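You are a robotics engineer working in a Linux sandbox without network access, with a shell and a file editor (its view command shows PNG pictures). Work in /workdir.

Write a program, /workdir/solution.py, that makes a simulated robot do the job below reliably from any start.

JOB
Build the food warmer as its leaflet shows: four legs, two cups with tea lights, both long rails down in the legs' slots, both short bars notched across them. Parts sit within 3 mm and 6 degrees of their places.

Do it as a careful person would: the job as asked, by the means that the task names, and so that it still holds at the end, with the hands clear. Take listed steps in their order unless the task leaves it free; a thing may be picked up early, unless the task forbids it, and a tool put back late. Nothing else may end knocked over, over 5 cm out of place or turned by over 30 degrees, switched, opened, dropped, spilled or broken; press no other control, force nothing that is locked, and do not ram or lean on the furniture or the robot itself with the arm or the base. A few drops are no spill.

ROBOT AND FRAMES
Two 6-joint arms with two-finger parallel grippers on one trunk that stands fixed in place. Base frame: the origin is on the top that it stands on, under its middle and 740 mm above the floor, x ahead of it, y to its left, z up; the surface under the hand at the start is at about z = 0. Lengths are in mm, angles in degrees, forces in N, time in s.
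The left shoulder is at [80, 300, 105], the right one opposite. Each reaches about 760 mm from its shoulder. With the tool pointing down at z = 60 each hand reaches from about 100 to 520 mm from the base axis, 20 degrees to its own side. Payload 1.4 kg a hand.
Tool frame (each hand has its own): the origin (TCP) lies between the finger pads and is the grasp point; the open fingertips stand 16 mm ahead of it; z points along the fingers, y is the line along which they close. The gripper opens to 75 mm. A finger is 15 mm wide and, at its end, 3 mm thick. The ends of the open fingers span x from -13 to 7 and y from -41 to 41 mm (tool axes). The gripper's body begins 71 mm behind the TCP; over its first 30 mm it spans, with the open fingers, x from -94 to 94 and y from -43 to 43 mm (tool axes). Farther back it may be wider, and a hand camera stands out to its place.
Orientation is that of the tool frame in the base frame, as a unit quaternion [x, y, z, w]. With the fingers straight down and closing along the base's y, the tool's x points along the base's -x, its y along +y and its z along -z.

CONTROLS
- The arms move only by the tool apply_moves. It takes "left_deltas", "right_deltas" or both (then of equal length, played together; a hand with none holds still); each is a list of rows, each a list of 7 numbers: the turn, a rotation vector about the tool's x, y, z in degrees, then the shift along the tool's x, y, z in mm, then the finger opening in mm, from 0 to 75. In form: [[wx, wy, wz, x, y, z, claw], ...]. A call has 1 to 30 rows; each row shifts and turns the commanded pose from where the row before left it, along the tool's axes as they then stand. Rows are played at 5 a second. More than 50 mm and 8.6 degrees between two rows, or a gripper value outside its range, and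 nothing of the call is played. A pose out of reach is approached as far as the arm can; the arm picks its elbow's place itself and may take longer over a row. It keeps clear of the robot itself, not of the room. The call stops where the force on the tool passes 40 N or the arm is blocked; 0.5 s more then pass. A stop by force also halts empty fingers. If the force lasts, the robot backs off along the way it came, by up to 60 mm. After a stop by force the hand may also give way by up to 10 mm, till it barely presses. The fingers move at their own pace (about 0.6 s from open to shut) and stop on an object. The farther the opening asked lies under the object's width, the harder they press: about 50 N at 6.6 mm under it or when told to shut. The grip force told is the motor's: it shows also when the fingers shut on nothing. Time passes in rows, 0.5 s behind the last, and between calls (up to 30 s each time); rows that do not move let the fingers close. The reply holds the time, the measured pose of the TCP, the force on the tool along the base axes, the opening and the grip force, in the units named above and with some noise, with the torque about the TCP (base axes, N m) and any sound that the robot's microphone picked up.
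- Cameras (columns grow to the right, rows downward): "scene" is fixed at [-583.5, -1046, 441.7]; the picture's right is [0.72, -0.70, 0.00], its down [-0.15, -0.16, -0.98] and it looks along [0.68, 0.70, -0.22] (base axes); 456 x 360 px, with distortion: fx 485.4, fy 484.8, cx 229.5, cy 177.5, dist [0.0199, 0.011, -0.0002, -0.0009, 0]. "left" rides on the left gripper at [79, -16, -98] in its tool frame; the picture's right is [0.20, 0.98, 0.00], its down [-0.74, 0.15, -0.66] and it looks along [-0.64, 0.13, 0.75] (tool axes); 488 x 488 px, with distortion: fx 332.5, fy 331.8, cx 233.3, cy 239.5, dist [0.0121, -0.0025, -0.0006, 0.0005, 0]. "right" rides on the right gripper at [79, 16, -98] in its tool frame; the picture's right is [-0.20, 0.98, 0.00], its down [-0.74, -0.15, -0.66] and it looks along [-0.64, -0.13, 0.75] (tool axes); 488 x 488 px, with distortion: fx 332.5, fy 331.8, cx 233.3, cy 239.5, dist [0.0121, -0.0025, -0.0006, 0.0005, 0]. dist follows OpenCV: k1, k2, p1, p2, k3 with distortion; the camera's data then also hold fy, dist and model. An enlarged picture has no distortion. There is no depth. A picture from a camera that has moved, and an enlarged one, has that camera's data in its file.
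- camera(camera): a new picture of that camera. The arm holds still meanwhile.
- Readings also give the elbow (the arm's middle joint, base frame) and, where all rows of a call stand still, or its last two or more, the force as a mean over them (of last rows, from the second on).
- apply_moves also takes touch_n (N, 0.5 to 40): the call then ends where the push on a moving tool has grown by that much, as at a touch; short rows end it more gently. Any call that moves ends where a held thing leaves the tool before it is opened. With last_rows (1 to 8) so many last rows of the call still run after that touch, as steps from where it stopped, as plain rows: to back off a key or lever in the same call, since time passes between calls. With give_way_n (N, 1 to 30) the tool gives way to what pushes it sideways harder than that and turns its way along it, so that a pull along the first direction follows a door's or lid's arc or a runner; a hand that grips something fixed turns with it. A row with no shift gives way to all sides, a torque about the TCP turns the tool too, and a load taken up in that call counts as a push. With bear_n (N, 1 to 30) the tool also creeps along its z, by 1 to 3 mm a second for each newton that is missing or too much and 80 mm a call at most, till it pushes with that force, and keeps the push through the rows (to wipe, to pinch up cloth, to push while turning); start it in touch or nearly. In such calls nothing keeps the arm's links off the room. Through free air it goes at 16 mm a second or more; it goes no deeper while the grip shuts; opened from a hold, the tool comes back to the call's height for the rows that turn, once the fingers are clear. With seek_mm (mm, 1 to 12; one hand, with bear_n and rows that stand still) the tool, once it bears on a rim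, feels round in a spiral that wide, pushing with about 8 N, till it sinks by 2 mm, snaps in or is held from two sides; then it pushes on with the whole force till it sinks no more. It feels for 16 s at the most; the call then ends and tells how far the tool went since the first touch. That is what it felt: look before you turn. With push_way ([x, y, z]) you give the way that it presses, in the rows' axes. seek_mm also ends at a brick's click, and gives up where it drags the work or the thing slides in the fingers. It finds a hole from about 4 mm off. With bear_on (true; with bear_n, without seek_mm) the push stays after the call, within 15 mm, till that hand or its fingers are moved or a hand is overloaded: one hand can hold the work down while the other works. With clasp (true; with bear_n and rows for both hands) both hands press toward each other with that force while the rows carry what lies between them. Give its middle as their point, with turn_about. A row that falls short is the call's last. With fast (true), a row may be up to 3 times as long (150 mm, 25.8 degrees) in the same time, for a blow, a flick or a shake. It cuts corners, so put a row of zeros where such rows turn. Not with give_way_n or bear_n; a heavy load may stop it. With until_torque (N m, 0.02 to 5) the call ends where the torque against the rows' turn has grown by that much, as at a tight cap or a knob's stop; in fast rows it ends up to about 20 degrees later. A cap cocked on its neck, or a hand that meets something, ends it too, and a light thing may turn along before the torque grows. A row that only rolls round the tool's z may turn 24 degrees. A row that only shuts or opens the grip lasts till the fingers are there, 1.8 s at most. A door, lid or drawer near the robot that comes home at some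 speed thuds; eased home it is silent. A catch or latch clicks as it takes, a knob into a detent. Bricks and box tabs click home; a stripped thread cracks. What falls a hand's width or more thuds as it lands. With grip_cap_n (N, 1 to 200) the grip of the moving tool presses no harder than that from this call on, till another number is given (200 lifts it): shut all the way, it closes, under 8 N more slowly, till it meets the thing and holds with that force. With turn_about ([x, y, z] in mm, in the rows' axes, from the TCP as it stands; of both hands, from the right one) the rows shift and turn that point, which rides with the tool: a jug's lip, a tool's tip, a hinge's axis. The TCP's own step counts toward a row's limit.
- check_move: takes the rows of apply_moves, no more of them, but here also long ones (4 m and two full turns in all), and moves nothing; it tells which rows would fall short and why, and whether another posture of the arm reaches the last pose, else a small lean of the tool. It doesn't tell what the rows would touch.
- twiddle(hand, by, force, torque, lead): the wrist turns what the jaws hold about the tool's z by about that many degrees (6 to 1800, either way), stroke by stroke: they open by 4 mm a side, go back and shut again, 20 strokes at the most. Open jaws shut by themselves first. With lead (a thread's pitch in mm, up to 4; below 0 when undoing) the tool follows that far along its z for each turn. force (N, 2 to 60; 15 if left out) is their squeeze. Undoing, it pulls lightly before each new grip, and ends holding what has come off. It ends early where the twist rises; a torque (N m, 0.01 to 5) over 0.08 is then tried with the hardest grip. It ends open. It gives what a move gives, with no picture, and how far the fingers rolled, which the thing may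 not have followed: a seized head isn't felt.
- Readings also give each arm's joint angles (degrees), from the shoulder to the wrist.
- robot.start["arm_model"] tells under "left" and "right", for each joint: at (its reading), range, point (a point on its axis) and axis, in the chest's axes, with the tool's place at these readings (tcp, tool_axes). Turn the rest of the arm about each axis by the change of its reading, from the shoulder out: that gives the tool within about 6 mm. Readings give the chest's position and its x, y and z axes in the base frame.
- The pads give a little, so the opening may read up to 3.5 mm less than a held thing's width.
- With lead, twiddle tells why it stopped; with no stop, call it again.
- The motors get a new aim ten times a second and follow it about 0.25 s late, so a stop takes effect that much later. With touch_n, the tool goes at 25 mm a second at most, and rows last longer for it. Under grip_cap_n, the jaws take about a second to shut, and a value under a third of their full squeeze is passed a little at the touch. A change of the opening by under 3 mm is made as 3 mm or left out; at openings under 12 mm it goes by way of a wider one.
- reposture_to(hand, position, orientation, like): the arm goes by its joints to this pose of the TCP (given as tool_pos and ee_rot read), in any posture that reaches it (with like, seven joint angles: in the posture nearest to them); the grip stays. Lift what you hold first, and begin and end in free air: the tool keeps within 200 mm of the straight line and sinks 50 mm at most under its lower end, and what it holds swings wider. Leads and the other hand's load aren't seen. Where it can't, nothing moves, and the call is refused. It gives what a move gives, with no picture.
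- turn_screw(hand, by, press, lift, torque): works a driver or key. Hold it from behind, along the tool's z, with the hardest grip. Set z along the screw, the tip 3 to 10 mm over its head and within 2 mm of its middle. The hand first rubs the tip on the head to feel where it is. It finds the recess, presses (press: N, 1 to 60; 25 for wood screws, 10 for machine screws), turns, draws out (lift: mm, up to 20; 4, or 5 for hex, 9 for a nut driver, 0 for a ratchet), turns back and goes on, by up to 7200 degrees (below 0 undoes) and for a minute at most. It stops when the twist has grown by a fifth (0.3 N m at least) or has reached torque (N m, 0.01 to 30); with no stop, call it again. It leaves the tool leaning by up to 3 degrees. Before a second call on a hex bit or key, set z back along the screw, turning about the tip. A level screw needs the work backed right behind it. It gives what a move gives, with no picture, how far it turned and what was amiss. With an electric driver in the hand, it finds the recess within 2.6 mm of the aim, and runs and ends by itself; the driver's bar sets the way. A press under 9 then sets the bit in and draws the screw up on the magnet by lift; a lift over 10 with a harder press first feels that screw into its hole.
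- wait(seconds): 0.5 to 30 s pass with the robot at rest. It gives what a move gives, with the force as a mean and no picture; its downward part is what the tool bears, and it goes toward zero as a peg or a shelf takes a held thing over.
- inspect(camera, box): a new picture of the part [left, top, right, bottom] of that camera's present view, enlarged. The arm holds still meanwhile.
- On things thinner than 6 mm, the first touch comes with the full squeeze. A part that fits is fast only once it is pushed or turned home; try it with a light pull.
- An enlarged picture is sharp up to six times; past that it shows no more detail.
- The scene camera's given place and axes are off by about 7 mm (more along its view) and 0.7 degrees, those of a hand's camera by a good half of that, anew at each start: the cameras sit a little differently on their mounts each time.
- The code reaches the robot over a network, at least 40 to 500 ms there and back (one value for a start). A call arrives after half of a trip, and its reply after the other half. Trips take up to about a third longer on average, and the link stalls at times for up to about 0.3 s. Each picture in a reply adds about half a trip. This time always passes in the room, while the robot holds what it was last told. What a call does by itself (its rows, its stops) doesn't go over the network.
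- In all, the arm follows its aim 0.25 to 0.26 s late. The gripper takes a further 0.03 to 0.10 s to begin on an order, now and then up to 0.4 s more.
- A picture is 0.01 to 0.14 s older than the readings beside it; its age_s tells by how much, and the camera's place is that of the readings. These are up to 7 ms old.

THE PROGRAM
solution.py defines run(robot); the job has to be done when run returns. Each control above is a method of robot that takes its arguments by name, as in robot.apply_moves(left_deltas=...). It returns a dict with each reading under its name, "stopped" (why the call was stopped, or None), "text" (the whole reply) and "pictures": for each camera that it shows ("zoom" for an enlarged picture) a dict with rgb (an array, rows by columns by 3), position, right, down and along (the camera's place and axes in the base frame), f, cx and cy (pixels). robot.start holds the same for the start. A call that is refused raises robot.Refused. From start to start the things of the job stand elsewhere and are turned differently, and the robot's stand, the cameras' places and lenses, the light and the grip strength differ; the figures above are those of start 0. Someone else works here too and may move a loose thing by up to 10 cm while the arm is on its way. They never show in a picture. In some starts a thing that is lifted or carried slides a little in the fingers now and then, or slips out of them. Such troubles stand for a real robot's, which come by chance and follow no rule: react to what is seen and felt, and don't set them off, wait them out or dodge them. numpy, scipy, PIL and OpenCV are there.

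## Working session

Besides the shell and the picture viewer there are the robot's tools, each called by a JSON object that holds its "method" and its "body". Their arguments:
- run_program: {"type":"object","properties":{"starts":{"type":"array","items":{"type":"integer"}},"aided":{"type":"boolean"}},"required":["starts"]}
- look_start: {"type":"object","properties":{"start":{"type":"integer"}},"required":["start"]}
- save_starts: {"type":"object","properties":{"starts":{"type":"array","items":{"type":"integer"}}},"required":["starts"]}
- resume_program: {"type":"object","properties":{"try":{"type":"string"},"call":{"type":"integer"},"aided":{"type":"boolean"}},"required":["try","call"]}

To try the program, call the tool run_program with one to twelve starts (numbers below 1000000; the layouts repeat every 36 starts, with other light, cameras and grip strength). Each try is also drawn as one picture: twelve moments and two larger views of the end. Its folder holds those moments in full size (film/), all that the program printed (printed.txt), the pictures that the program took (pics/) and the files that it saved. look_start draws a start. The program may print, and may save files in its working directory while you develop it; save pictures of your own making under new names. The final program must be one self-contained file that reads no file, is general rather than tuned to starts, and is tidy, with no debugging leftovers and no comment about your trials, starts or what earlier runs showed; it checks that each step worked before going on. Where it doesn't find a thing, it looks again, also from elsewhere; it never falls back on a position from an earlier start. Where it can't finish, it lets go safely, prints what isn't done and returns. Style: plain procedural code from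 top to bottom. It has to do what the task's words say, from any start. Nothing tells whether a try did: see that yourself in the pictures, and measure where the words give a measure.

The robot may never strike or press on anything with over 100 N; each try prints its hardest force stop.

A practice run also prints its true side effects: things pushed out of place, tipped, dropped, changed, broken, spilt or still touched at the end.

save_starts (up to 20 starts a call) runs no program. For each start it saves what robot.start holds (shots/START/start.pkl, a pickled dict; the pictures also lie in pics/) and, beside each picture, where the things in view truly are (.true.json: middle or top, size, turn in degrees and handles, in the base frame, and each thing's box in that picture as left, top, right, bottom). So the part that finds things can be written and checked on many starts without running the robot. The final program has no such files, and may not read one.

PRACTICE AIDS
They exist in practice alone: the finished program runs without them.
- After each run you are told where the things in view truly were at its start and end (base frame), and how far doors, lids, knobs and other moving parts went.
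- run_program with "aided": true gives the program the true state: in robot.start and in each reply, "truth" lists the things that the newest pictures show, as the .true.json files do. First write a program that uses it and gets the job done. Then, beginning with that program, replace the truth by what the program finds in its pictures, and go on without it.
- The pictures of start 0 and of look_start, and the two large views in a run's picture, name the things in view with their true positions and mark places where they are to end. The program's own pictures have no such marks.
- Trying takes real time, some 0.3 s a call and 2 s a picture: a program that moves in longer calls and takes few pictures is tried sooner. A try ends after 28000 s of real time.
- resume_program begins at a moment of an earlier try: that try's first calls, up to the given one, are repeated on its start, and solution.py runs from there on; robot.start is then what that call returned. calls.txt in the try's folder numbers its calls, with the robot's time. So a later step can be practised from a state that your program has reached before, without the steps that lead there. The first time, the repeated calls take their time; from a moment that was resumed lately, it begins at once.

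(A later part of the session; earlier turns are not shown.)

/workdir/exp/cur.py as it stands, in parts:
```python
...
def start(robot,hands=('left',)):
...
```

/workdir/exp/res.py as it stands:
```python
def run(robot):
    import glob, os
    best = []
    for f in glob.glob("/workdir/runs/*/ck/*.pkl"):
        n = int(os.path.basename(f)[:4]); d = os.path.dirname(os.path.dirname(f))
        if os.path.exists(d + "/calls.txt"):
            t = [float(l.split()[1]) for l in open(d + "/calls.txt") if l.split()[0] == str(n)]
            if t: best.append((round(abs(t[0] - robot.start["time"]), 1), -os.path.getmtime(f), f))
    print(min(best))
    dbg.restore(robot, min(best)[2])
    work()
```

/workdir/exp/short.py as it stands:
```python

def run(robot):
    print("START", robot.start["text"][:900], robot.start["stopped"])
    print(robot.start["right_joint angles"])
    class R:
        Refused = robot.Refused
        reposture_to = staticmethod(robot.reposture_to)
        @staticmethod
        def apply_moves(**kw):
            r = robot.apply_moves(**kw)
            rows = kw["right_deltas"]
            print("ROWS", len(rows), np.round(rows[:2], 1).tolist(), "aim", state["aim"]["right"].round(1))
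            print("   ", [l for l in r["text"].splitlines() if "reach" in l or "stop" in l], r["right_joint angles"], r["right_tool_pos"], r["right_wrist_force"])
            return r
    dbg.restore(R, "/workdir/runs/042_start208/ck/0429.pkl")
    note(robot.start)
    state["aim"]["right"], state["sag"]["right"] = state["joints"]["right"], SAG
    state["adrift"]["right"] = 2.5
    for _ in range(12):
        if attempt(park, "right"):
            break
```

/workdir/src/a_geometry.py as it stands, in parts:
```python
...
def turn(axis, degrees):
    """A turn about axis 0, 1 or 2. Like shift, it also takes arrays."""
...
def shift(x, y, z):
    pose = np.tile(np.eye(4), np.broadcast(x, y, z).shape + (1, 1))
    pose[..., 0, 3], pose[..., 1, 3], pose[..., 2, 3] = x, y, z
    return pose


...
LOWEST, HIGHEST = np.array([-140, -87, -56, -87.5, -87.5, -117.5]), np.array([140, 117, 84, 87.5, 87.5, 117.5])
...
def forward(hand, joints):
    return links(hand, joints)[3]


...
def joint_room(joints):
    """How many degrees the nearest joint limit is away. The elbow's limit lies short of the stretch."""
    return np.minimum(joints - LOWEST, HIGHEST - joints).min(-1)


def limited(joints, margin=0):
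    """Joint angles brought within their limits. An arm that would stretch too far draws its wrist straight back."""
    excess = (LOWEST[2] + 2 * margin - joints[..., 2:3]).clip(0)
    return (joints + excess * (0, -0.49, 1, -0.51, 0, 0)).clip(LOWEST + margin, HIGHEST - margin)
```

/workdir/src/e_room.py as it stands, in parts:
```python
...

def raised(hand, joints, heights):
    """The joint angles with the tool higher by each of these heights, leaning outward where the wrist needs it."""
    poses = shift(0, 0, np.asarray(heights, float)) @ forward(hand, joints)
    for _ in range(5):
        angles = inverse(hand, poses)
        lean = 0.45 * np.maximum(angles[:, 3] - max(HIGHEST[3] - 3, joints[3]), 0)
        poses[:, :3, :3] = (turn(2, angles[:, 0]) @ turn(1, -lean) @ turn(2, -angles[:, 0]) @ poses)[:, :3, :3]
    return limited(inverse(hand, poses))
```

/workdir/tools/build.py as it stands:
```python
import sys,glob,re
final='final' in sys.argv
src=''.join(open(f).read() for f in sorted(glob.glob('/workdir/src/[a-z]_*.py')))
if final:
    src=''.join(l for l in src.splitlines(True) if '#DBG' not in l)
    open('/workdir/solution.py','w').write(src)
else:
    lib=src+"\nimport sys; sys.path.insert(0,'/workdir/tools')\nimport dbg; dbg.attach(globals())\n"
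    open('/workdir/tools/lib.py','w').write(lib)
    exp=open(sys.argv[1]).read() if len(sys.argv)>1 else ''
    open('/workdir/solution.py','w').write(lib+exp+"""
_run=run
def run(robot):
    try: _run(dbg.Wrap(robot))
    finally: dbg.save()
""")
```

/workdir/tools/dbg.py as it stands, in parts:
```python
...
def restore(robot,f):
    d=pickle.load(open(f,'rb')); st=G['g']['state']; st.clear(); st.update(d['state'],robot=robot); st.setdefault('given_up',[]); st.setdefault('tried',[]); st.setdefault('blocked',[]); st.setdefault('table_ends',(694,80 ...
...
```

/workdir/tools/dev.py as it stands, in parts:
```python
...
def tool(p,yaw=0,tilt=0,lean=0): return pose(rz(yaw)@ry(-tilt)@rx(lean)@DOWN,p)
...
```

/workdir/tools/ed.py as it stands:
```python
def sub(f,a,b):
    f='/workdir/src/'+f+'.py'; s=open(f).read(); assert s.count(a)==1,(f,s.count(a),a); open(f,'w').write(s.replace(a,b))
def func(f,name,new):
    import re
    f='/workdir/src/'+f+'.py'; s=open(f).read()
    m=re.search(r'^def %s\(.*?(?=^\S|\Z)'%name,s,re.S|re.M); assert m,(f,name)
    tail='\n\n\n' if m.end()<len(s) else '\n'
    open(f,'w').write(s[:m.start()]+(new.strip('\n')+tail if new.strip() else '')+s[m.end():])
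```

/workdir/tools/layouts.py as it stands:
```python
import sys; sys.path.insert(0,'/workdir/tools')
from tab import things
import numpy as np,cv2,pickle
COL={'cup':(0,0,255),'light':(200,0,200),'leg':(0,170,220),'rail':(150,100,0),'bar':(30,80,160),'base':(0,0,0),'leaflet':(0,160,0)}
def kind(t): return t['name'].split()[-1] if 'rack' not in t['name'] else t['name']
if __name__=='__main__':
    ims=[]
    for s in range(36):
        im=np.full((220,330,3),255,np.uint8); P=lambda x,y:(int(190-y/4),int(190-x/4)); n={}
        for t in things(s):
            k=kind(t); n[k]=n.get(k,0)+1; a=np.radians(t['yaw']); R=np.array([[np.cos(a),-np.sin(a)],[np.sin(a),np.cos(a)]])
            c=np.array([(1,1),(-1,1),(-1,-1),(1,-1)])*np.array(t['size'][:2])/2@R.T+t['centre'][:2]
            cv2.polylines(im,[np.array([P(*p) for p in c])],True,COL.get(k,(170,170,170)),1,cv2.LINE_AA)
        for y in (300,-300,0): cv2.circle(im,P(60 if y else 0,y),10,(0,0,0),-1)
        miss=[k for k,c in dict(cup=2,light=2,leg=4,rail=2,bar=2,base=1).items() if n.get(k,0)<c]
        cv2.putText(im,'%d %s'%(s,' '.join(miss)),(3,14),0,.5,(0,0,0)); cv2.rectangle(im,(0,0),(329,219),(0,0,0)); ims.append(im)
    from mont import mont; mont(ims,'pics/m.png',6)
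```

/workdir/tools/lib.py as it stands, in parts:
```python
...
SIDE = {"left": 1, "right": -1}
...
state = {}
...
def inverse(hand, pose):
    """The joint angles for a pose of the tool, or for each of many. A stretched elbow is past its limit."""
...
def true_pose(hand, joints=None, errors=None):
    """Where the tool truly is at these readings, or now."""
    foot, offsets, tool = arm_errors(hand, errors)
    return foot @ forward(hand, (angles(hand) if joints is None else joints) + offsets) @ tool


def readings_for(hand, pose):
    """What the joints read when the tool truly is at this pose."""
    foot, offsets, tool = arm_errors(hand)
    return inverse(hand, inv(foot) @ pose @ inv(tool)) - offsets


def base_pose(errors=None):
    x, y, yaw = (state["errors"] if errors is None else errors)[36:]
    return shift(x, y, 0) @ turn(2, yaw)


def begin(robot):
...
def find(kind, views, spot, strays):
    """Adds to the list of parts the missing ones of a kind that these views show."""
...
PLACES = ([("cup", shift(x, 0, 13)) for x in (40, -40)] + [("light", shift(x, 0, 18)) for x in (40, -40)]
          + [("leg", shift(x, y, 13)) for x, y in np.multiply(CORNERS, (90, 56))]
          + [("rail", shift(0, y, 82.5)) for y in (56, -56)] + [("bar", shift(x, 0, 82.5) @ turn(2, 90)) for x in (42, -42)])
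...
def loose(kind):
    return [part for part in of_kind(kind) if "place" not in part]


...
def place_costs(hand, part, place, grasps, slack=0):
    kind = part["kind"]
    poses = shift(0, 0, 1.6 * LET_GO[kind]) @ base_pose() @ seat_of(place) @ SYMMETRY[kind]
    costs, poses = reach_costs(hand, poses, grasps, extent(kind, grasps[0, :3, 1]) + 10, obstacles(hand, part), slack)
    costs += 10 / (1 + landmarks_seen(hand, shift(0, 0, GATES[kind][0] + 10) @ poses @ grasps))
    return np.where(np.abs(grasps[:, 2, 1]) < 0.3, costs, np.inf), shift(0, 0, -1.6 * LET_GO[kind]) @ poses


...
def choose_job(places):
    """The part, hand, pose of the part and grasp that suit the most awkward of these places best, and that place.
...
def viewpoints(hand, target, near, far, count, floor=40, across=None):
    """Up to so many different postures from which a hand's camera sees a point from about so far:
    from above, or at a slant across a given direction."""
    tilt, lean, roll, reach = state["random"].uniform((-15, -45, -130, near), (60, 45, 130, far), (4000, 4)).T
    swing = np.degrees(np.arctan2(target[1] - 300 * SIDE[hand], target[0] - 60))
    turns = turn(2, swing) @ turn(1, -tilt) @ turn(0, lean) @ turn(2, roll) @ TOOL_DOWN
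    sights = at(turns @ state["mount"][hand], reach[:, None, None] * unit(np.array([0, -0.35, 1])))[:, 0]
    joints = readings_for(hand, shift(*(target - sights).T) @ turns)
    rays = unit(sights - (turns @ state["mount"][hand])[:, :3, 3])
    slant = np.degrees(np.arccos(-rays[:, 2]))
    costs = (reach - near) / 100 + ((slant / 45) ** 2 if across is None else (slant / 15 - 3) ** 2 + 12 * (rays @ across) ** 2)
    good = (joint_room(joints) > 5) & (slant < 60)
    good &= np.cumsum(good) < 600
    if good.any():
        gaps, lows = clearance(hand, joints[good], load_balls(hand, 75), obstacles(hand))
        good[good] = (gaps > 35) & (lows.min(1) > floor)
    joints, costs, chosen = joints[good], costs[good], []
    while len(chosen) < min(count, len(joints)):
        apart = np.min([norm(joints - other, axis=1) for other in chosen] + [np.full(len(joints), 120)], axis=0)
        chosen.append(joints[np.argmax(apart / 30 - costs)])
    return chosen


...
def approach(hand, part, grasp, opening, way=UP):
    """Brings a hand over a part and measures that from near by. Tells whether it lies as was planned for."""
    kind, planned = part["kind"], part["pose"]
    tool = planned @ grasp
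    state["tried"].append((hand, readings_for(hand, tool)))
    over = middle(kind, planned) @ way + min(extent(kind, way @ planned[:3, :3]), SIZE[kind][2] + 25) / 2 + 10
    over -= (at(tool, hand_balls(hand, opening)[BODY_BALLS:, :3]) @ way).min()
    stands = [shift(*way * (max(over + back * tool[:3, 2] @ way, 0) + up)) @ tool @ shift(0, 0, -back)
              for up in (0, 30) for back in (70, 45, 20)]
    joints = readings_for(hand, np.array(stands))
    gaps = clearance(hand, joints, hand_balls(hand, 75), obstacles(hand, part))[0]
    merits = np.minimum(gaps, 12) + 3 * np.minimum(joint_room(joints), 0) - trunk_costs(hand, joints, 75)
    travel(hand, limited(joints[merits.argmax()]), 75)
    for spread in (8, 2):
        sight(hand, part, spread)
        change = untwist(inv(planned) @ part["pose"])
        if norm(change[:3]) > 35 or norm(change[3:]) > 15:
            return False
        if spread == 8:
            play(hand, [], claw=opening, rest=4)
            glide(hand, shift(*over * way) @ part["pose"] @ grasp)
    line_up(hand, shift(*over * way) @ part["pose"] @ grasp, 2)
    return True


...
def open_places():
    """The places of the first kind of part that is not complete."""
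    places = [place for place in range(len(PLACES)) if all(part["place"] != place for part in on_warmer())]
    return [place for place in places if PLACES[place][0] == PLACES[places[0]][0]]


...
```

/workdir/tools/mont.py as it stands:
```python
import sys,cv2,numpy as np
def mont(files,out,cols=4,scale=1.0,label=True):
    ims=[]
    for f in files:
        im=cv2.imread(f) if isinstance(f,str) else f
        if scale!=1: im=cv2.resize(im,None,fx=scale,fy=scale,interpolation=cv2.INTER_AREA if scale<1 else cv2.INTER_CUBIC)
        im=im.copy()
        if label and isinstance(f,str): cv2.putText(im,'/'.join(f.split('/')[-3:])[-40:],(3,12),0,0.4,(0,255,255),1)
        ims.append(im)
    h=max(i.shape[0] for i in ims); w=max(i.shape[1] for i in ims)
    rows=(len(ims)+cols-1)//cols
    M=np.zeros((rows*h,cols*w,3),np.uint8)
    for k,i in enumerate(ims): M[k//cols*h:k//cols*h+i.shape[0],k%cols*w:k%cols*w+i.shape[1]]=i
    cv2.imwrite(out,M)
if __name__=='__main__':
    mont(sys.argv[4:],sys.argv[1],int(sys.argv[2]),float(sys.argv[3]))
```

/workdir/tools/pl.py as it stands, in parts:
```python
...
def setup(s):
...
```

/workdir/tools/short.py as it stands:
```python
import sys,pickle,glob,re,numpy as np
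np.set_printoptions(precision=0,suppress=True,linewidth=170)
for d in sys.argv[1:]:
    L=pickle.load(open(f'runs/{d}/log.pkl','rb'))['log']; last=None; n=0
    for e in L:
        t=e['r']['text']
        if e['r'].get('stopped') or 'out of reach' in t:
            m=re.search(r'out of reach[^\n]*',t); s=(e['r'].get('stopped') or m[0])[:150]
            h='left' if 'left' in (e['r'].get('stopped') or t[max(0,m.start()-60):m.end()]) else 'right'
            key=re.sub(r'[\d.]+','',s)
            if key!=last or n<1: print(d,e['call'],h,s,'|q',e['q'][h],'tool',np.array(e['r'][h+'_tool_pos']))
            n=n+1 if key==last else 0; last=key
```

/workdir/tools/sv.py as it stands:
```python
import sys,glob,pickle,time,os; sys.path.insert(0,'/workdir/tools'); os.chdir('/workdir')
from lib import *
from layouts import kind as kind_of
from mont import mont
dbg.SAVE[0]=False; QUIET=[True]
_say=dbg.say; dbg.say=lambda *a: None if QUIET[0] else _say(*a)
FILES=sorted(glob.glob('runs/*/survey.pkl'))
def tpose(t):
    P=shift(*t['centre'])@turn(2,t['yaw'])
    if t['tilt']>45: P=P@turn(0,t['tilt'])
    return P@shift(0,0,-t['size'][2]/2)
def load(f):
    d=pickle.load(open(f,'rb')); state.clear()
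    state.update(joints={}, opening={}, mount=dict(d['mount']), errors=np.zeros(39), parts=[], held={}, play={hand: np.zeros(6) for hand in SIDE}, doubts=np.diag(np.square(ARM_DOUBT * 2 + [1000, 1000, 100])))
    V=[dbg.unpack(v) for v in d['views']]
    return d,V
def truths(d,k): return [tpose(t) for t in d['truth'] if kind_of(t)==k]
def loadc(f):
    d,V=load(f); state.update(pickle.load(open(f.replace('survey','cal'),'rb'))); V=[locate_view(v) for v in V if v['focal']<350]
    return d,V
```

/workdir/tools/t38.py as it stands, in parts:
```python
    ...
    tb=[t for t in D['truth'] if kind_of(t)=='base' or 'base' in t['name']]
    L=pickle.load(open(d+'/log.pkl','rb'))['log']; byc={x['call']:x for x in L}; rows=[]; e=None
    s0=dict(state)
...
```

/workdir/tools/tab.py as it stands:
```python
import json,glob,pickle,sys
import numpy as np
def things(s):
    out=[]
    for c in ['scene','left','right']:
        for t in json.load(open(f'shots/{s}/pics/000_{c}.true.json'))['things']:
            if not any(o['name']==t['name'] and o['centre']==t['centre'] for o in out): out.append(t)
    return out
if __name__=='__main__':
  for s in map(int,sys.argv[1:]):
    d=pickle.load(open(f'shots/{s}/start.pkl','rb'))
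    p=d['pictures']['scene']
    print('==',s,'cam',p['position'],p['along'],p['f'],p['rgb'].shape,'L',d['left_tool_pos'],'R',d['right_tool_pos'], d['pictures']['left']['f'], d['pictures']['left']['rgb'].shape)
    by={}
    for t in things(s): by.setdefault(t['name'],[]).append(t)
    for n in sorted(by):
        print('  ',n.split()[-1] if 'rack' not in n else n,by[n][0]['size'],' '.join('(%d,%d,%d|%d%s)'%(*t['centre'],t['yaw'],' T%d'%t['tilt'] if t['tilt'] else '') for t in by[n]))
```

{"method": "run_program", "body": {"starts": [208], "aided": true}}

```text
start 208: the program ran to its end; ended at 92 s after 56 calls; force stops 2, the hardest at 40 N; side effects: none; picture: runs/048_start208/film.png
truly, at the start (base frame, mm): cast iron warmer base middle [368.0, 42.0, 18.0], turned -91.0 degrees; slotted brass leg middle [448.0, 293.0, 52.0], turned -93.0 degrees; slotted brass leg middle [512.0, 289.0, 52.0], turned -3.0 degrees; slotted brass leg middle [445.0, 229.0, 52.0], turned -3.0 degrees; slotted brass leg middle [508.0, 225.0, 52.0], turned -93.0 degrees; long steel rail middle [357.0, -256.0, 20.0], turned -86.0 degrees; short copper bar middle [277.0, -261.0, 20.0], turned -86.0 degrees; tea light middle [119.0, 24.0, 12.0], turned 150.0 degrees; long steel rail middle [416.0, -275.0, 20.0], turned -104.0 degrees; short copper bar middle [131.0, -272.0, 12.0], turned 92.0 degrees; red candle cup middle [521.0, 89.0, 10.0], turned 62.0 degrees; tea light middle [207.0, -91.0, 12.0], turned -7.0 degrees; leg rack middle [478.0, 259.0, 14.0], turned -93.0 degrees; bar rack middle [337.0, -257.0, 9.0], turned -86.0 degrees; warmer leaflet middle [583.0, -315.0, 133.0], turned -90.0 degrees; white nozzle middle [311.0, -486.0, 28.0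], turned -90.0 degrees
truly, at the end (base frame, mm): cast iron warmer base middle [368.0, 42.0, 18.0], turned -91.0 degrees; slotted brass leg middle [448.0, 293.0, 52.0], turned -93.0 degrees; slotted brass leg middle [512.0, 289.0, 52.0], turned -3.0 degrees; slotted brass leg middle [445.0, 229.0, 52.0], turned -3.0 degrees; slotted brass leg middle [508.0, 225.0, 52.0], turned -93.0 degrees; long steel rail middle [357.0, -256.0, 20.0], turned -86.0 degrees; short copper bar middle [277.0, -261.0, 20.0], turned -86.0 degrees; red candle cup middle [251.0, 213.0, 10.0], turned 2.0 degrees; tea light middle [119.0, 24.0, 12.0], turned 150.0 degrees; long steel rail middle [416.0, -275.0, 20.0], turned -104.0 degrees; short copper bar middle [131.0, -272.0, 12.0], turned 92.0 degrees; red candle cup middle [521.0, 89.0, 10.0], turned 62.0 degrees; tea light middle [207.0, -91.0, 12.0], turned -7.0 degrees; leg rack middle [478.0, 259.0, 14.0], turned -93.0 degrees; warmer leaflet middle [592.0, -316.0, 133.0], turned -87.0 degrees; square post middle [435.0, -545.0, 104.0], turned -90.0 degrees
truly, parts that move: brown pizza box lid flap turns from 90 (shut) to 0 (open) degrees: 0 at the start, 0 to 0 on the way, 0 at the end
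15 -35 55:[-2, 2, 1] 65:[-1, 1, -1] 72:[-1, 1, -1] 78:[0, 0, -1] 83:[-1, 0, -1] 87:[0, 0, -4]
15 -45 55:[0, -1, 2] 65:[0, -1, 0] 72:[0, -1, -2] 78:[0, -1, -1] 83:[0, 0, -2] 87:[0, 1, -5]
15 -55 55:[-2, 2, 0] 65:[-2, 3, -2] 72:[-1, 2, -3] 78:[-2, 2, -2] 83:[-1, 0, -1] 87:[0, 1, -5]
15 -65 55:[-2, 1, 0] 65:[-2, 5, -3] 72:[-2, 3, -2] 78:[-2, 3, -3] 83:[-2, 3, -2] 87:[-1, 2, -6]
35 -35 55:[-3, 0, 6] 65:[-2, 0, -1] 72:[-1, 0, -1] 78:[-1, 0, -1] 83:[-1, 0, -3] 87:[-1, 0, -7]
35 -45 55:[-3, 3, 3] 65:[-4, 5, -2] 72:[-4, 6, -1] 78:[-4, 6, -1] 83:[-4, 5, -3] 87:[-4, 5, -7]
35 -55 55:[-1, 2, 1] 65:[-1, 0, -2] 72:[0, -2, 1] 78:[0, -3, -3] 83:[1, -3, -7] 87:[2, -1, -10]
35 -65 55:[2, -1, 1] 65:[1, 1, -2] 72:[-1, 6, -2] 78:[1, 5, -7] 83:[0, 5, -10] 87:[-1, 7, -12]
```

```bash
cd /workdir/tools && grep -n "def restore" -A10 dbg.py; cat > /tmp/h.py <<'E'
from sv import *
class R: start=pickle.load(open('shots/0/start.pkl','rb'))
begin(R)
dbg.restore(R,"/workdir/runs/042_start208/ck/0429.pkl")
print(state['errors'][18:36].round(2))
pts=[[39.7,45.9,34.7,73.1,72.4,-49.5],[39.6,43.5,36.0,77.5,72.2,-49.6],[39.6,43.2,37.8,77.5,72.2,-49.6],[34.2,39.5,37,77.7,71,-44.1],[25.5,35.3,37.1,78.2,69.9,-31.3],[11.5,27.3,41.4,80.1,68.3,-10.6],[-7.2,19.1,43.1,82.2,65.5,17.4],[-63,-8.9,62.6,88.8,55.2,101.9],[39.6,41.8,35.1,77.5,72.4,-49.6],[39.6,35.4,40,78.8,72.3,-49.7],[39,33.9,41.7,79.6,71.3,-49.7],[10.9,22.5,46.2,81.5,68.5,-9.3],[-37.3,2,56.3,86.7,60.3,60.5],
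[0,15,55,83,80,-30],[0,15,46,82,80,-30],[0,15,36,82,80,-30],[0,14,27,81,80,-30],[20,2.6,58.6,83.8,73.4,-49],[20,16,33,81.4,73.4,-49],[20,20,23,79.2,73.4,-49]]
for p in pts:
    j=np.array(p,float); j[2]-=90; j[4]=90-j[4]
    print(j, '->', inverse('right',true_pose('right',j)).round(1))
E
cd /workdir && PYTHONPATH=$PYTHONPATH:/workdir/tools python /tmp/h.py
```

```text
69:def restore(robot,f):
70-    d=pickle.load(open(f,'rb')); st=G['g']['state']; st.clear(); st.update(d['state'],robot=robot); st.setdefault('given_up',[]); st.setdefault('tried',[]); st.setdefault('blocked',[]); st.setdefault('table_ends',(694,800)); TRUTH[:]=d['truth']; CALLS[0]=d['calls']; N[0]=d['n']
71-def looked(kind,views,spot=None):
72-    st=G['g']['state']
73-    if SAVE[0]: pickle.dump(dict(kind=kind,spot=spot,views=[pack(v) for v in views],truth=NOW,state={k:v for k,v in st.items() if k not in('robot','reply')}),open('looked_%04d.pkl'%CALLS[0],'wb'))
74-
75-HAZARD=[0]; RNG=[None]; DROPS=[0]
76-def forced(f,kw):
77-    """practice only: lets a held part go in the middle of a move"""
78-    st=G['g']['state']
79-    if RNG[0] is None: RNG[0]=np.random.default_rng(int(abs(st['given_mount']['left'][0,3]+st['errors'][36])*1e4)+CALLS[0])
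[25.42 -4.15 -6.62 -0.96 -0.19  0.    0.11  0.56 -0.47  6.92 -0.49  2.44 -0.47  0.99 -0.72  0.01 -0.17 -0.05]
[ 39.7  45.9 -55.3  73.1  17.6 -49.5] -> [ 38.1  58.5 -76.2  89.3  17.  -49. ]
[ 39.6  43.5 -54.   77.5  17.8 -49.6] -> [ 38.   56.8 -76.2  94.4  17.1 -49.1]
[ 39.6  43.2 -52.2  77.5  17.8 -49.6] -> [ 38.   57.4 -76.2  95.3  17.  -49.1]
[ 34.2  39.5 -53.   77.7  19.  -44.1] -> [ 32.8  53.4 -76.2  94.9  18.2 -43.4]
[ 25.5  35.3 -52.9  78.2  20.1 -31.3] -> [ 24.6  49.3 -76.2  95.1  19.2 -30.2]
[ 11.5  27.3 -48.6  80.1  21.7 -10.6] -> [ 11.4  37.7 -64.3  92.5  20.4  -8.8]
[ -7.2  19.1 -46.9  82.2  24.5  17.4] -> [ -6.   26.9 -57.5  91.2  22.6  20.4]
[-63.   -8.9 -27.4  88.8  34.8 101.9] -> [-56.1  -8.8 -25.6  89.5  30.2 110.8]
[ 39.6  41.8 -54.9  77.5  17.6 -49.6] -> [ 38.   54.7 -76.2  93.9  16.9 -49.2]
[ 39.6  35.4 -50.   78.8  17.7 -49.7] -> [ 37.9  44.3 -63.   90.8  17.1 -49.3]
[ 39.   33.9 -48.3  79.6  18.7 -49.7] -> [ 37.4  42.2 -60.   90.9  18.  -49.3]
[ 10.9  22.5 -43.8  81.5  21.5  -9.3] -> [ 10.9  30.6 -54.6  91.2  20.2  -7.4]
[-37.3   2.  -33.7  86.7  29.7  60.5] -> [-33.3   5.1 -35.8  90.3  26.6  66.4]
[  0.  15. -35.  83.  10. -30.] -> [  0.7  21.3 -42.1  90.4   8.5 -27.3]
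[  0.  15. -44.  82.  10. -30.] -> [  0.9  21.4 -51.4  89.6   8.4 -27.4]
[  0.  15. -54.  82.  10. -30.] -> [  1.   21.8 -62.1  90.    8.3 -27.5]
[  0.  14. -63.  81.  10. -30.] -> [  1.2  21.4 -72.2  89.5   8.1 -27.6]
[ 20.    2.6 -31.4  83.8  16.6 -49. ] -> [ 19.2   7.2 -34.4  89.6  15.8 -47.8]
[ 20.   16.  -57.   81.4  16.6 -49. ] -> [ 19.4  22.7 -64.6  89.7  16.  -47.8]
[ 20.   20.  -67.   79.2  16.6 -49. ] -> [ 19.5  27.5 -76.2  88.3  16.1 -47.8]
```

```bash
cd /workdir && cat > /tmp/h2.py <<'E'
from sv import *
import glob
class R: start=pickle.load(open('shots/0/start.pkl','rb'))
begin(R)
for d in sorted(glob.glob('runs/0[234]*')):
    if int(d[5:8])<26 or not os.path.exists(d+'/log.pkl'): continue
    cks=sorted(glob.glob(d+'/ck/*.pkl'))
    if len(cks)<3: continue
    L=pickle.load(open(d+'/log.pkl','rb'))
    if isinstance(L,tuple): L=L[0]
    if isinstance(L,dict): L=L['log']
    try: state['errors']=pickle.load(open(cks[-1],'rb'))['state']['errors']
    except Exception as e: continue
    out=[]
    for h in SIDE:
        q=np.array([l['q'][h] for l in L]); a=np.array([l['aim'][h] for l in L])
        t=inverse(h,true_pose(h,q)); ta=inverse(h,true_pose(h,a))
        e=state['errors'][:18] if h=='left' else state['errors'][18:36]
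        out.append('%s x%.0f p%.1f | read max %.0f true max %.0f aim %.0f | elb %.0f %.0f | roll %.0f %.0f'%(h[0],e[0],e[9],q[:,3].max(),t[:,3].max(),ta[:,3].max(),q[:,2].min(),t[:,2].min(),abs(q[:,5]).max(),abs(t[:,5]).max()))
        for i,l in enumerate(L):
            if h+' hand out of reach' in l['r'].get('text',''):
                tx=l['r']['text']; k=tx.find('(row'); 
                if len(out)<5: out.append('\n      SHORT %s %s %s'%(q[i].round().astype(int),t[i].round().astype(int),tx[k:k+32]))
    if int(d[5:8])>=39 or any('SHORT' in o for o in out): print(d[5:],*out)
E
PYTHONPATH=$PYTHONPATH:/workdir/tools python /tmp/h2.py
```

```text
026_start15 l x-2 p-1.4 | read max 86 true max 84 aim 85 | elb -42 -41 | roll 112 111 
      SHORT [-52 -23  51  41  -1   4] [-53 -23  51  39  -1   2] (row 2: the arm would meet the r r x1 p1.2 | read max 86 true max 89 aim 90 | elb -73 -76 | roll 109 110
026_start20 l x1 p1.3 | read max 86 true max 87 aim 88 | elb -44 -43 | roll 112 111 
      SHORT [ 93 -33  47  68 -12  64] [ 95 -32  47  69 -12  64] (row 4: the arm would meet the r 
      SHORT [ 84 -30  45  74  14 -96] [ 86 -29  45  74  14 -94] (row 4: the arm would meet the r 
      SHORT [ 82 -29  48  71  -7  98] [ 84 -29  48  72  -7  99] (row 5: the arm would meet the r r x-0 p0.1 | read max 85 true max 86 aim 87 | elb -57 -56 | roll 112 113
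026_start22 l x1 p2.6 | read max 86 true max 88 aim 89 | elb -38 -38 | roll 111 114 
      SHORT [ 19 -31  52  67   3 -41] [ 23 -31  53  69   0 -37] (row 9: the arm would meet the r r x-1 p-0.6 | read max 84 true max 83 aim 84 | elb -54 -52 | roll 112 111
026_start4 l x-7 p-2.9 | read max 87 true max 87 aim 88 | elb -43 -38 | roll 110 110 r x6 p4.5 | read max 85 true max 89 aim 92 | elb -68 -67 | roll 110 112 
      SHORT [ 79  24 -43  58   1  55] [ 78  24 -40  61  -1  53] (row 11: the arm would meet the 
027_start28 l x-2 p0.4 | read max 85 true max 85 aim 86 | elb -54 -51 | roll 109 106 r x3 p6.7 | read max 86 true max 92 aim 94 | elb -62 -61 | roll 113 114 
      SHORT [ 86 -19  36  86  -9  -4] [ 84 -17  36  92 -10  -2] (row 5: the arm would meet the r 
      SHORT [ 86 -20  36  86 -10  -4] [ 84 -18  36  92 -11  -2] (row 2: joint 4 at its end (1 is 
      SHORT [ 86 -20  36  86 -10  -4] [ 84 -18  36  92 -11  -2] (row 1: joint 4 at its end (1 is
027_start32 l x1 p2.7 | read max 87 true max 89 aim 91 | elb -60 -59 | roll 113 115 
      SHORT [ 77 -44  49  71 -17  65] [ 79 -43  50  73 -19  62] (row 10: the arm would meet the  r x-1 p0.2 | read max 84 true max 85 aim 87 | elb -64 -67 | roll 108 112
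028_start28 l x2 p0.4 | read max 86 true max 86 aim 87 | elb -61 -60 | roll 109 107 
      SHORT [-82  23   7  17  -4   3] [-82  23   8  17  -4   5] (row 5: the arm would meet the r 
      SHORT [-81  21   9  16  -4   3] [-81  22  10  16  -4   5] (row 5: the arm would meet the r 
      SHORT [-82  21   9  17  -4   3] [-81  22   9  17  -4   5] (row 5: the arm would meet the r 
      SHORT [-82  22   8  17  -4   3] [-81  22   9  17  -4   5] (row 5: the arm would meet the r r x25 p6.6 | read max 85 true max 93 aim 99 | elb -63 -76 | roll 113 121
028_start32 l x8 p2.8 | read max 87 true max 92 aim 96 | elb -67 -76 | roll 112 115 
      SHORT [ 78 -44  49  71 -18  65] [ 76 -41  49  71 -18  59] (row 10: the arm would meet the  r x1 p0.4 | read max 84 true max 89 aim 91 | elb -63 -76 | roll 108 112
034_start28 l x1 p0.3 | read max 86 true max 87 aim 88 | elb -63 -62 | roll 109 106 
      SHORT [-82  37 -63  76  -3   3] [-82  37 -61  76  -4   5] (row 17: the arm would meet the  
      SHORT [-82  37 -63  77  -3   3] [-82  37 -62  76  -4   5] (row 1: the arm would meet the o 
      SHORT [-82  37 -63  76  -3   3] [-82  37 -61  76  -4   5] (row 1: the arm would meet the o r x25 p6.8 | read max 85 true max 91 aim 97 | elb -62 -76 | roll 113 122
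039_start120 l x11 p1.8 | read max 85 true max 87 aim 88 | elb -64 -71 | roll 108 107 r x1 p0.1 | read max 86 true max 86 aim 87 | elb -37 -36 | roll 109 108
039_start121 l x21 p4.9 | read max 84 true max 91 aim 93 | elb -64 -76 | roll 109 118 r x3 p0.3 | read max 85 true max 85 aim 87 | elb -55 -58 | roll 111 113
039_start122 l x-4 p-0.9 | read max 88 true max 85 aim 86 | elb -64 -59 | roll 109 111 r x9 p2.3 | read max 85 true max 88 aim 89 | elb -55 -55 | roll 114 114
039_start123 l x-7 p-1.6 | read max 86 true max 84 aim 85 | elb -42 -41 | roll 112 112 
      SHORT [-51 -31  50  44  -2   4] [-53 -32  51  43  -1   1] (row 3: the arm would meet the r r x4 p1.0 | read max 83 true max 85 aim 86 | elb -65 -71 | roll 109 110
039_start124 l x11 p2.2 | read max 87 true max 88 aim 89 | elb -45 -48 | roll 109 111 r x-5 p-1.6 | read max 85 true max 84 aim 85 | elb -52 -49 | roll 116 113
039_start125 l x-16 p-3.2 | read max 86 true max 82 aim 83 | elb -68 -52 | roll 110 115 r x-27 p-4.8 | read max 86 true max 86 aim 88 | elb -67 -58 | roll 110 116
039_start126 l x-6 p-1.3 | read max 87 true max 85 aim 86 | elb -65 -59 | roll 110 112 r x5 p1.2 | read max 85 true max 86 aim 87 | elb -67 -67 | roll 115 117
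039_start127 l x-17 p-3.3 | read max 87 true max 85 aim 86 | elb -61 -50 | roll 110 115 r x11 p2.7 | read max 86 true max 89 aim 90 | elb -62 -63 | roll 111 113
039_start128 l x6 p1.4 | read max 87 true max 89 aim 89 | elb -45 -48 | roll 108 108 r x1 p0.2 | read max 83 true max 84 aim 85 | elb -50 -51 | roll 108 109
039_start129 l x5 p1.2 | read max 86 true max 87 aim 88 | elb -64 -66 | roll 109 110 r x-4 p-1.2 | read max 86 true max 84 aim 86 | elb -62 -60 | roll 111 110
039_start130 l x10 p2.7 | read max 86 true max 89 aim 90 | elb -43 -47 | roll 110 109 r x-1 p-0.4 | read max 84 true max 84 aim 85 | elb -56 -56 | roll 112 111
039_start131 l x-19 p-3.6 | read max 86 true max 82 aim 84 | elb -68 -49 | roll 110 117 r x6 p1.2 | read max 87 true max 88 aim 89 | elb -59 -60 | roll 115 116
040_start132 l x1 p-0.3 | read max 87 true max 86 aim 88 | elb -64 -63 | roll 111 112 r x3 p0.3 | read max 83 true max 84 aim 85 | elb -53 -53 | roll 112 111
040_start133 l x2 p0.1 | read max 87 true max 86 aim 88 | elb -56 -54 | roll 112 112 r x-0 p-0.5 | read max 86 true max 88 aim 90 | elb -50 -55 | roll 109 108
040_start134 l x-10 p-2.9 | read max 90 true max 84 aim 85 | elb -70 -56 | roll 109 113 r x14 p4.0 | read max 83 true max 89 aim 89 | elb -57 -71 | roll 109 113
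040_start135 l x-11 p-2.0 | read max 85 true max 83 aim 85 | elb -65 -53 | roll 110 112 r x7 p2.5 | read max 86 true max 90 aim 91 | elb -63 -76 | roll 114 116
040_start136 l x2 p0.4 | read max 86 true max 87 aim 88 | elb -63 -62 | roll 109 107 r x24 p6.7 | read max 86 true max 92 aim 99 | elb -66 -76 | roll 113 121
040_start137 l x-6 p-1.1 | read max 87 true max 84 aim 84 | elb -59 -53 | roll 112 113 r x12 p3.1 | read max 85 true max 92 aim 92 | elb -65 -76 | roll 111 114
040_start138 l x-7 p-2.3 | read max 86 true max 84 aim 86 | elb -46 -40 | roll 109 111 r x-16 p-3.7 | read max 83 true max 83 aim 83 | elb -59 -45 | roll 109 116
040_start139 l x-7 p-3.0 | read max 87 true max 83 aim 84 | elb -63 -58 | roll 111 110 r x0 p-1.0 | read max 83 true max 82 aim 83 | elb -38 -37 | roll 112 112
040_start140 l x9 p2.7 | read max 86 true max 94 aim 95 | elb -59 -76 | roll 111 115 
      SHORT [ 76 -44  49  71 -17  64] [ 75 -41  49  70 -18  58] (row 9: the arm would meet the r r x0 p0.6 | read max 84 true max 85 aim 86 | elb -45 -52 | roll 109 113
040_start141 l x-7 p-1.8 | read max 86 true max 84 aim 85 | elb -53 -46 | roll 109 111 r x2 p0.4 | read max 85 true max 85 aim 86 | elb -49 -49 | roll 110 110
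040_start142 l x-11 p-2.4 | read max 86 true max 85 aim 86 | elb -66 -58 | roll 112 115 r x6 p0.9 | read max 83 true max 84 aim 86 | elb -55 -54 | roll 110 114
040_start143 l x1 p0.7 | read max 86 true max 86 aim 87 | elb -65 -61 | roll 108 109 r x12 p3.1 | read max 86 true max 89 aim 90 | elb -43 -45 | roll 109 110
042_start207 l x-9 p-1.5 | read max 88 true max 83 aim 83 | elb -66 -51 | roll 112 114 r x7 p2.5 | read max 86 true max 90 aim 91 | elb -67 -76 | roll 113 115
042_start208 l x2 p0.4 | read max 86 true max 86 aim 86 | elb -67 -67 | roll 109 107 r x26 p6.7 | read max 86 true max 94 aim 98 | elb -65 -76 | roll 113 122
```

```bash
cd /workdir && cp src_041/a_geometry.py src/a_geometry.py && grep -n "joint_room\|limited(\|LOWEST\|HIGHEST" src/*.py tools/*.py exp/plain.py exp/res.py | grep -v "^tools/lib.py" | cut -c1-190; cat tools/ed.py; sed -n 1,60p src/i_look.py
```

```text
src/a_geometry.py:133:LOWEST, HIGHEST = np.array([-140, -87, -65, -87.5, -87.5, -117.5]), np.array([140, 117, 84, 87.5, 87.5, 117.5])
src/a_geometry.py:165:def joint_room(joints):
src/a_geometry.py:167:    return np.minimum(joints - LOWEST, HIGHEST - joints).min(-1)
src/a_geometry.py:170:def limited(joints, margin=0):
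src/a_geometry.py:172:    excess = (LOWEST[2] + margin - joints[..., 2:3]).clip(0)
src/a_geometry.py:173:    return (joints + excess * (0, -0.49, 1, -0.51, 0, 0)).clip(LOWEST + margin, HIGHEST - margin)
src/e_room.py:75:        lean = 0.45 * np.maximum(angles[:, 3] - max(HIGHEST[3] - 3, joints[3]), 0)
src/e_room.py:77:    return limited(inverse(hand, poses))
src/g_plan.py:128:    room = np.minimum(joint_room(joints), joint_room(readings_for(hand, lift @ tools))) + slack
src/h_move.py:23:        aims += between(hand, aims[-1], limited(joints, margin), 40)
src/h_move.py:163:    good = (joint_room(joints) > 5) & (slant < 60)
src/j_work.py:35:    merits = np.minimum(gaps, 12) + 3 * np.minimum(joint_room(joints), 0) - trunk_costs(hand, joints, 75)
src/j_work.py:36:    travel(hand, limited(joints[merits.argmax()]), 75)
src/j_work.py:115:            travel(hand, raised(hand, limited(readings_for(hand, poses[0] @ tool)), [45])[0])
src/j_work.py:211:    entry = limited(readings_for(hand, base_pose() @ seat @ shift(0, 0, gate) @ inv(part["in_hand"])))
tools/elb.py:2:lim=float(sys.argv[1]); LOWEST[2]=lim
tools/surv.py:23:        cv2.putText(im,'%s room %.0f low %.0f'%(post,joint_room(q),low),(3,14),0,.5,(0,255,255)); ims.append(im); print(post,q.round())
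tools/t34.py:6:    q=readings_for(hand,tools); room=np.minimum(joint_room(q),joint_room(readings_for(hand,shift(0,0,30)@tools))); B=hand_balls(hand,opening); bl=obstacles(hand,part)
def sub(f,a,b):
    f='/workdir/src/'+f+'.py'; s=open(f).read(); assert s.count(a)==1,(f,s.count(a),a); open(f,'w').write(s.replace(a,b))
def func(f,name,new):
    import re
    f='/workdir/src/'+f+'.py'; s=open(f).read()
    m=re.search(r'^def %s\(.*?(?=^\S|\Z)'%name,s,re.S|re.M); assert m,(f,name)
    tail='\n\n\n' if m.end()<len(s) else '\n'
    open(f,'w').write(s[:m.start()]+(new.strip('\n')+tail if new.strip() else '')+s[m.end():])


# ---------------------------------------------------------------- looking

FOLDED, STRETCHED = (-36, 8, 81, -24, -108), (-12, -18, 76, -36, -108)
SWEEP = [(swing, *STRETCHED) for swing in (-25, 5, 35, 65, 95)] + [(swing, *FOLDED) for swing in (125, 90, 55, 20, -15, -48)]
# Poses in which a part may be taken for what it seemed to be.
ALIKE = {kind: [np.eye(4), shift(0, 0, SIZE[kind][2]) @ turn(0, 180)] for kind in GATES}
ALIKE["leg"] += [pose @ turn(2, 90) for pose in ALIKE["leg"]]
# The share of its edges by which a part is known.
ENOUGH = dict(cup=0.42, light=0.3, leg=0.4, rail=0.42, bar=0.42)
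# How far a rack reaches around a part that stands in it.
RACKS = dict(leg=(24, 24, 28), rail=(40, 60, 8), bar=(40, 60, 8))


def mirrored(hand, joints):
    return np.array(joints, float) * (1 if hand == "left" else np.array([-1, 1, 1, 1, -1, -1]))


def rise(hand):
    """Lifts a hand straight up out of unknown surroundings, and parks it."""
    play(hand, raised(hand, angles(hand), np.arange(20, max(290 - true_pose(hand)[2, 3], 21), 30)))
    play(hand, [parked(hand)])
    anchor(hand)


def sweep(hand, openings, span=1):
    """Pictures from high above of all that lies around an arm. The fingers hide other spots as their opening
    and the span of the swing change."""
    park(hand)
    views = []
    for (swing, *posture), claw in zip(SWEEP, itertools.cycle(openings)):
        play(hand, [mirrored(hand, (span * swing, *posture))], None if hand in state["held"] else claw, rest=3)
        views.append(photo(hand))
    play(hand, [parked(hand)])
    return views


def on_warmer():
    return [part for part in state["parts"] if "place" in part]


def warmer_shape(apart_from=None):
    """The shape of the base with all that sits in it."""
    edges, solids = [SHAPES["base"][0]], list(SHAPES["base"][1])
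    for part in on_warmer():
        if part is not apart_from:
            own, pose = SHAPES[part["kind"]][0], part["on_base"]
            edges.append(np.c_[at(pose, own[:, :3]), at(pose, own[:, 3:6]), own[:, 6], own[:, 7:] @ pose[:3, :3].T])
            solids += placed(SHAPES[part["kind"]][1], pose)
    return np.concatenate(edges), solids


def solids_near(point, apart_from=None):
    """The solids of base, parts and holding fingers that may hide something at this point."""
    near = [(part["kind"], pose_of(part)) for part in state["parts"] if part is not apart_from] + [("base", base_pose())]
    solids = [solid for kind, pose in near if distance(point, part_block(kind, pose)) < 130 for solid in placed(SHAPES[kind][1], pose)]
    return solids + [solid for hand in state["held"] for solid in placed(finger_shape(state["opening"][hand])[1], true_pose(hand))]
```

```bash
cd /workdir && cat > /tmp/e.py <<'E'
import sys; sys.path.insert(0,'/workdir/tools')
from ed import *
sub('a_geometry','[-140, -87, -65,','[-140, -87, -62,')
func('a_geometry','joint_room','')
sub('d_arm','''def base_pose(errors=None):''','''def joint_room(hand, poses):
    """How many degrees the nearest joint limit is away at these poses of the tool, in truth or by the readings."""
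    joints = np.array([inverse(hand, poses), readings_for(hand, poses)])
    return np.minimum(joints - LOWEST, HIGHEST - joints).min((0, -1))


def reachable(hand, poses, margin=0):
    """The readings for these poses of the tool, or for poses near by where a joint would pass its limit."""
    return limited(readings_for(hand, forward(hand, limited(inverse(hand, poses), margin))), margin)


def base_pose(errors=None):''')
func('e_room','raised','''
def raised(hand, joints, heights):
    """The joint angles with the tool higher by each of these heights, leaning outward where the wrist needs it."""
    start = true_pose(hand, joints)
    poses, steepest = shift(0, 0, np.asarray(heights, float)) @ start, max(HIGHEST[3] - 3, inverse(hand, start)[3])
    for _ in range(5):
        swing, _, _, pitch = inverse(hand, poses).T[:4]
        poses[:, :3, :3] = (turn(2, swing) @ turn(1, -0.45 * (pitch - steepest).clip(0)) @ turn(2, -swing) @ poses)[:, :3, :3]
    return reachable(hand, poses)
''')
sub('g_plan','np.minimum(joint_room(joints), joint_room(readings_for(hand, lift @ tools)))','np.minimum(joint_room(hand, tools), joint_room(hand, lift @ tools))')
sub('h_move','limited(joints, margin), 40)','reachable(hand, true_pose(hand, joints), margin), 40)')
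sub('h_move','''    joints = readings_for(hand, shift(*(target - sights).T) @ turns)
''','''    tools = shift(*(target - sights).T) @ turns
''')
sub('h_move','good = (joint_room(joints) > 5) & (slant < 60)','joints, good = readings_for(hand, tools), (joint_room(hand, tools) > 5) & (slant < 60)')
sub('j_work','''    stands = [shift(*way * (max(over + back * tool[:3, 2] @ way, 0) + up)) @ tool @ shift(0, 0, -back)
              for up in (0, 30) for back in (70, 45, 20)]
    joints = readings_for(hand, np.array(stands))
''','''    stands = np.array([shift(*way * (max(over + back * tool[:3, 2] @ way, 0) + up)) @ tool @ shift(0, 0, -back)
                       for up in (0, 30) for back in (70, 45, 20)])
    joints = reachable(hand, stands)
''')
sub('j_work','joint_room(joints), 0)','joint_room(hand, stands), 0)')
sub('j_work','limited(joints[merits.argmax()])','joints[merits.argmax()]')
sub('j_work','limited(readings_for(hand, poses[0] @ tool))','reachable(hand, poses[0] @ tool)')
sub('j_work','limited(readings_for(hand, base_pose() @ seat @ shift(0, 0, gate) @ inv(part["in_hand"])))','reachable(hand, base_pose() @ seat @ shift(0, 0, gate) @ inv(part["in_hand"]))')
E
python /tmp/e.py && diff -r src src_041 | grep '^[<>]' | wc -l; python tools/build.py exp/short.py; sed -n 160,172p src/a_geometry.py; sed -n 1,68p src/e_room.py
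```

```text
50
    shoulder = np.arctan2(out, up) - np.arctan2(FOREARM * np.sin(bend), UPPER_ARM + FOREARM * np.cos(bend))
    elbow = bend + FOREARM_ANGLE - np.pi / 2
    return np.degrees(np.stack([swing, shoulder, elbow, pitch - shoulder - elbow, side, roll], -1))


def limited(joints, margin=0):
    """Joint angles brought within their limits. An arm that would stretch too far draws its wrist straight back."""
    excess = (LOWEST[2] + margin - joints[..., 2:3]).clip(0)
    return (joints + excess * (0, -0.49, 1, -0.51, 0, 0)).clip(LOWEST + margin, HIGHEST - margin)


# ---------------------------------------------------------------- keeping clear

SIZE = dict(base=(112, 80, 13, 0), cup=(0, 0, 20, 23.5), light=(0, 0, 24, 19), leg=(9, 9, 88, 0),
            rail=(112, 3, 24, 0), bar=(80, 3, 24, 0))
BODY_BALLS = 37


def block(pose, half_x, half_y, height, radius=0):
    """An obstacle that stands on a pose: a box, grown sideways by a radius."""
    return inv(pose @ shift(0, 0, height / 2)), np.array([half_x, half_y, height / 2]), radius


def part_block(kind, pose):
    return block(pose, *SIZE[kind])


def distance(points, obstacle):
    frame, half, radius = obstacle
    x, y, z = np.moveaxis(np.maximum(np.abs(at(frame, points)) - half, 0), -1, 0)
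    return np.hypot(np.maximum(np.hypot(x, y) - radius, 0), z)


def hand_balls(hand, opening):
    """Balls (x, y, z, radius) that fill the fingers, the gripper and its camera, in the tool frame."""
    balls = [(x, y, -71, 10) for x in np.linspace(-86, 0, 6) for y in np.linspace(-34, 34, 5)]
    balls += [(-44, 0, z, 32) for z in (-100, -130, -160)] + [(x, -8 * SIDE[hand], -118, 12) for x in (10, 30, 50)]
    balls.append((86, -16 * SIDE[hand], -112, 26))
    for z, back, radius in ((14.5, -13, 1.5), (9, -18, 2), (3, -23, 2.7), (-4, -29, 3.5), (-12, -35, 4.7), (-22, -46, 6.5),
                            (-34, -60, 9), (-50, -94, 11.5)):
        for x in np.linspace(back + radius, 7.5 - radius, 6):
            balls += [(x, s * (opening / 2 + radius), z, radius) for s in (1, -1)]
    return np.array(balls)


def part_balls(kind, pose):
    half_x, half_y, height, radius = SIZE[kind]
    flat = rim(radius - 8, 0, 8)[:, :2] if radius else [(x, 0) for x in np.linspace(half_y - half_x, half_x - half_y, half_x // 4)]
    size = 8 if radius else half_y
    points = [(x, y, z) for x, y in flat for z in np.linspace(size, height - size, height // 10)]
    return np.c_[at(pose, points), np.full(len(points), size)]


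def arm_balls(hand, joints):
    """Balls along an arm's links, from the middle of the upper arm to the wrist, for each row of joint angles."""
    elbow, _, root, _ = links(hand, joints)
    points = np.concatenate([at(elbow, [(0, 0, -100), (0, 0, -50), (0, 0, 0)]),
                             at(elbow, [(x, 0, 60) for x in (50, 100, 150, 200, 245)]),
                             at(root, [(-40, 0, 30), (0, 0, 0), (0, 0, 55)])], -2)
    return points, np.array([42] * 10 + [56])


def clearance(hand, joints, balls, obstacles):
    """For each row of joint readings: how far arm and balls stay from the obstacles, and how low each ball gets."""
    foot, offsets, _ = arm_errors(hand)
    arm, sizes = arm_balls(hand, joints + offsets)
    points = np.concatenate([at(true_pose(hand, joints), balls[:, :3]), at(foot, arm)], 1)
    sizes = np.r_[balls[:, 3], sizes]
    gaps = np.full(len(joints), 100.0)
    middle = points[:, :len(balls)].mean(1)
    reach = (norm(points[0, :len(balls)] - middle[0], axis=1) + balls[:, 3]).max()
    for obstacle in obstacles:
        gaps = np.minimum(gaps, (distance(points[:, len(balls):], obstacle) - sizes[len(balls):]).min(1))
        near = distance(middle, obstacle) < reach + 30
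        gaps[near] = np.minimum(gaps[near], (distance(points[near], obstacle) - sizes).min(1))
    return gaps, (points[..., 2] - sizes)[:, :len(balls)]
```

```bash
cd /workdir && cat > tools/elb.py <<'E'
from pl import *
import glob
for s in range(int(sys.argv[1]),36,2):
    setup(s); out=[]; C=[]; dbg.say=lambda *a: C.append(a); tot=0; ho=0; t0=time.time()
    ck=sorted(glob.glob('runs/0[34][890]_start%d/ck/*.pkl'%(108+s)))[-1]; state['errors'][:36]=pickle.load(open(ck,'rb'))['state']['errors'][:36]
    while open_places():
        pl=open_places(); k=PLACES[pl[0]][0]
        job=choose_job(pl)
        if not job:
            out.append(k+':NONE'); part=(loose(k) or [dict(kind=k)])[0]; place=pl[0]
            if 'pose' not in part: state['parts'].append(part)
        else:
            part,h,P,g,place=job
            cost=max(c[2] for c in C[-1][2]) if C[-1][0]=='jobs' else C[-1][2][0][1]
            T=[P@g]
            if place in SIDE: place=pl[0]; ho+=1
            else:
                c,ps=place_costs(h,part,place,g[None]); T.append(ps[0]@g)
            tot+=cost; e=inverse(h,np.array(T))
            if e[:,2].min()<-48 or e[:,3].max()>85 or cost>20: out.append('%s%s c%.0f e%.0f p%.0f'%(k[:2],h[0].upper(),cost,e[:,2].min(),e[:,3].max()))
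        part.update(place=place,on_base=PLACES[place][1])
    print('%02d'%s,'tot%.0f ho%d'%(tot,ho),*out,'%.0fs'%(time.time()-t0),flush=True)
E
cd tools; (python elb.py 0 > /tmp/n0.txt 2>&1 & python elb.py 1 > /tmp/n1.txt 2>&1; wait); cd ..; mv src src_new; cp -r src_041 src; python tools/build.py exp/short.py; cd tools; (python elb.py 0 > /tmp/o0.txt 2>&1 & python elb.py 1 > /tmp/o1.txt 2>&1; wait); cd ..; rm -r src; mv src_new src; python tools/build.py exp/short.py; sort /tmp/n[01].txt > /tmp/n.txt; sort /tmp/o[01].txt > /tmp/o.txt; paste -d'|' /tmp/o.txt /tmp/n.txt | cut -c1-220
```

```text
00 tot52 ho0 1s|00 tot52 ho0 2s
01 tot64 ho0 1s|01 tot64 ho0 1s
02 tot56 ho0 2s|02 tot57 ho0 2s
03 tot49 ho0 2s|03 tot49 ho0 2s
04 tot71 ho0 1s|04 tot71 ho0 1s
05 tot49 ho0 1s|05 tot49 ho0 2s
06 tot66 ho1 5s|06 tot66 ho1 5s
07 tot52 ho0 2s|07 tot52 ho0 2s
08 tot52 ho0 2s|08 tot53 ho0 2s
09 tot52 ho0 2s|09 tot53 ho0 2s
10 tot62 ho0 2s|10 tot62 ho0 2s
11 tot57 ho0 1s|11 tot58 ho0 1s
12 tot60 ho0 2s|12 tot60 ho0 2s
13 tot70 ho0 2s|13 tot71 ho0 2s
14 tot70 ho1 raR c21 e26 p27 2s|14 tot70 ho1 raR c21 e26 p27 2s
15 tot52 ho0 1s|15 tot52 ho0 1s
16 tot50 ho0 2s|16 tot50 ho0 2s
17 tot88 ho0 10s|17 tot90 ho0 13s
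18 tot59 ho0 1s|18 tot60 ho0 1s
19 tot57 ho0 1s|19 tot57 ho0 2s
20 tot59 ho0 1s|20 tot62 ho0 1s
21 tot53 ho0 1s|21 tot54 ho0 1s
22 tot69 ho0 1s|22 tot69 ho0 1s
23 tot52 ho0 1s|23 tot52 ho0 1s
24 tot62 ho0 1s|24 tot62 ho0 1s
25 tot53 ho0 2s|25 tot52 ho0 2s
26 tot140 ho2 leL c25 e-20 p22 baR c45 e11 p59 25s|26 tot140 ho2 leL c25 e-20 p22 baR c45 e11 p59 27s
27 tot59 ho0 1s|27 tot61 ho0 1s
28 tot66 ho1 cup:NONE light:NONE baL c28 e8 p12 1s|28 tot67 ho1 cup:NONE light:NONE baL c28 e8 p12 1s
29 tot53 ho0 1s|29 tot53 ho0 1s
30 tot55 ho0 1s|30 tot55 ho0 1s
31 tot64 ho0 6s|31 tot64 ho0 8s
32 tot59 ho0 1s|32 tot60 ho0 1s
33 tot60 ho0 2s|33 tot60 ho0 2s
34 tot58 ho0 1s|34 tot58 ho0 1s
35 tot53 ho0 cup:NONE 1s|35 tot54 ho0 cup:NONE 1s
```

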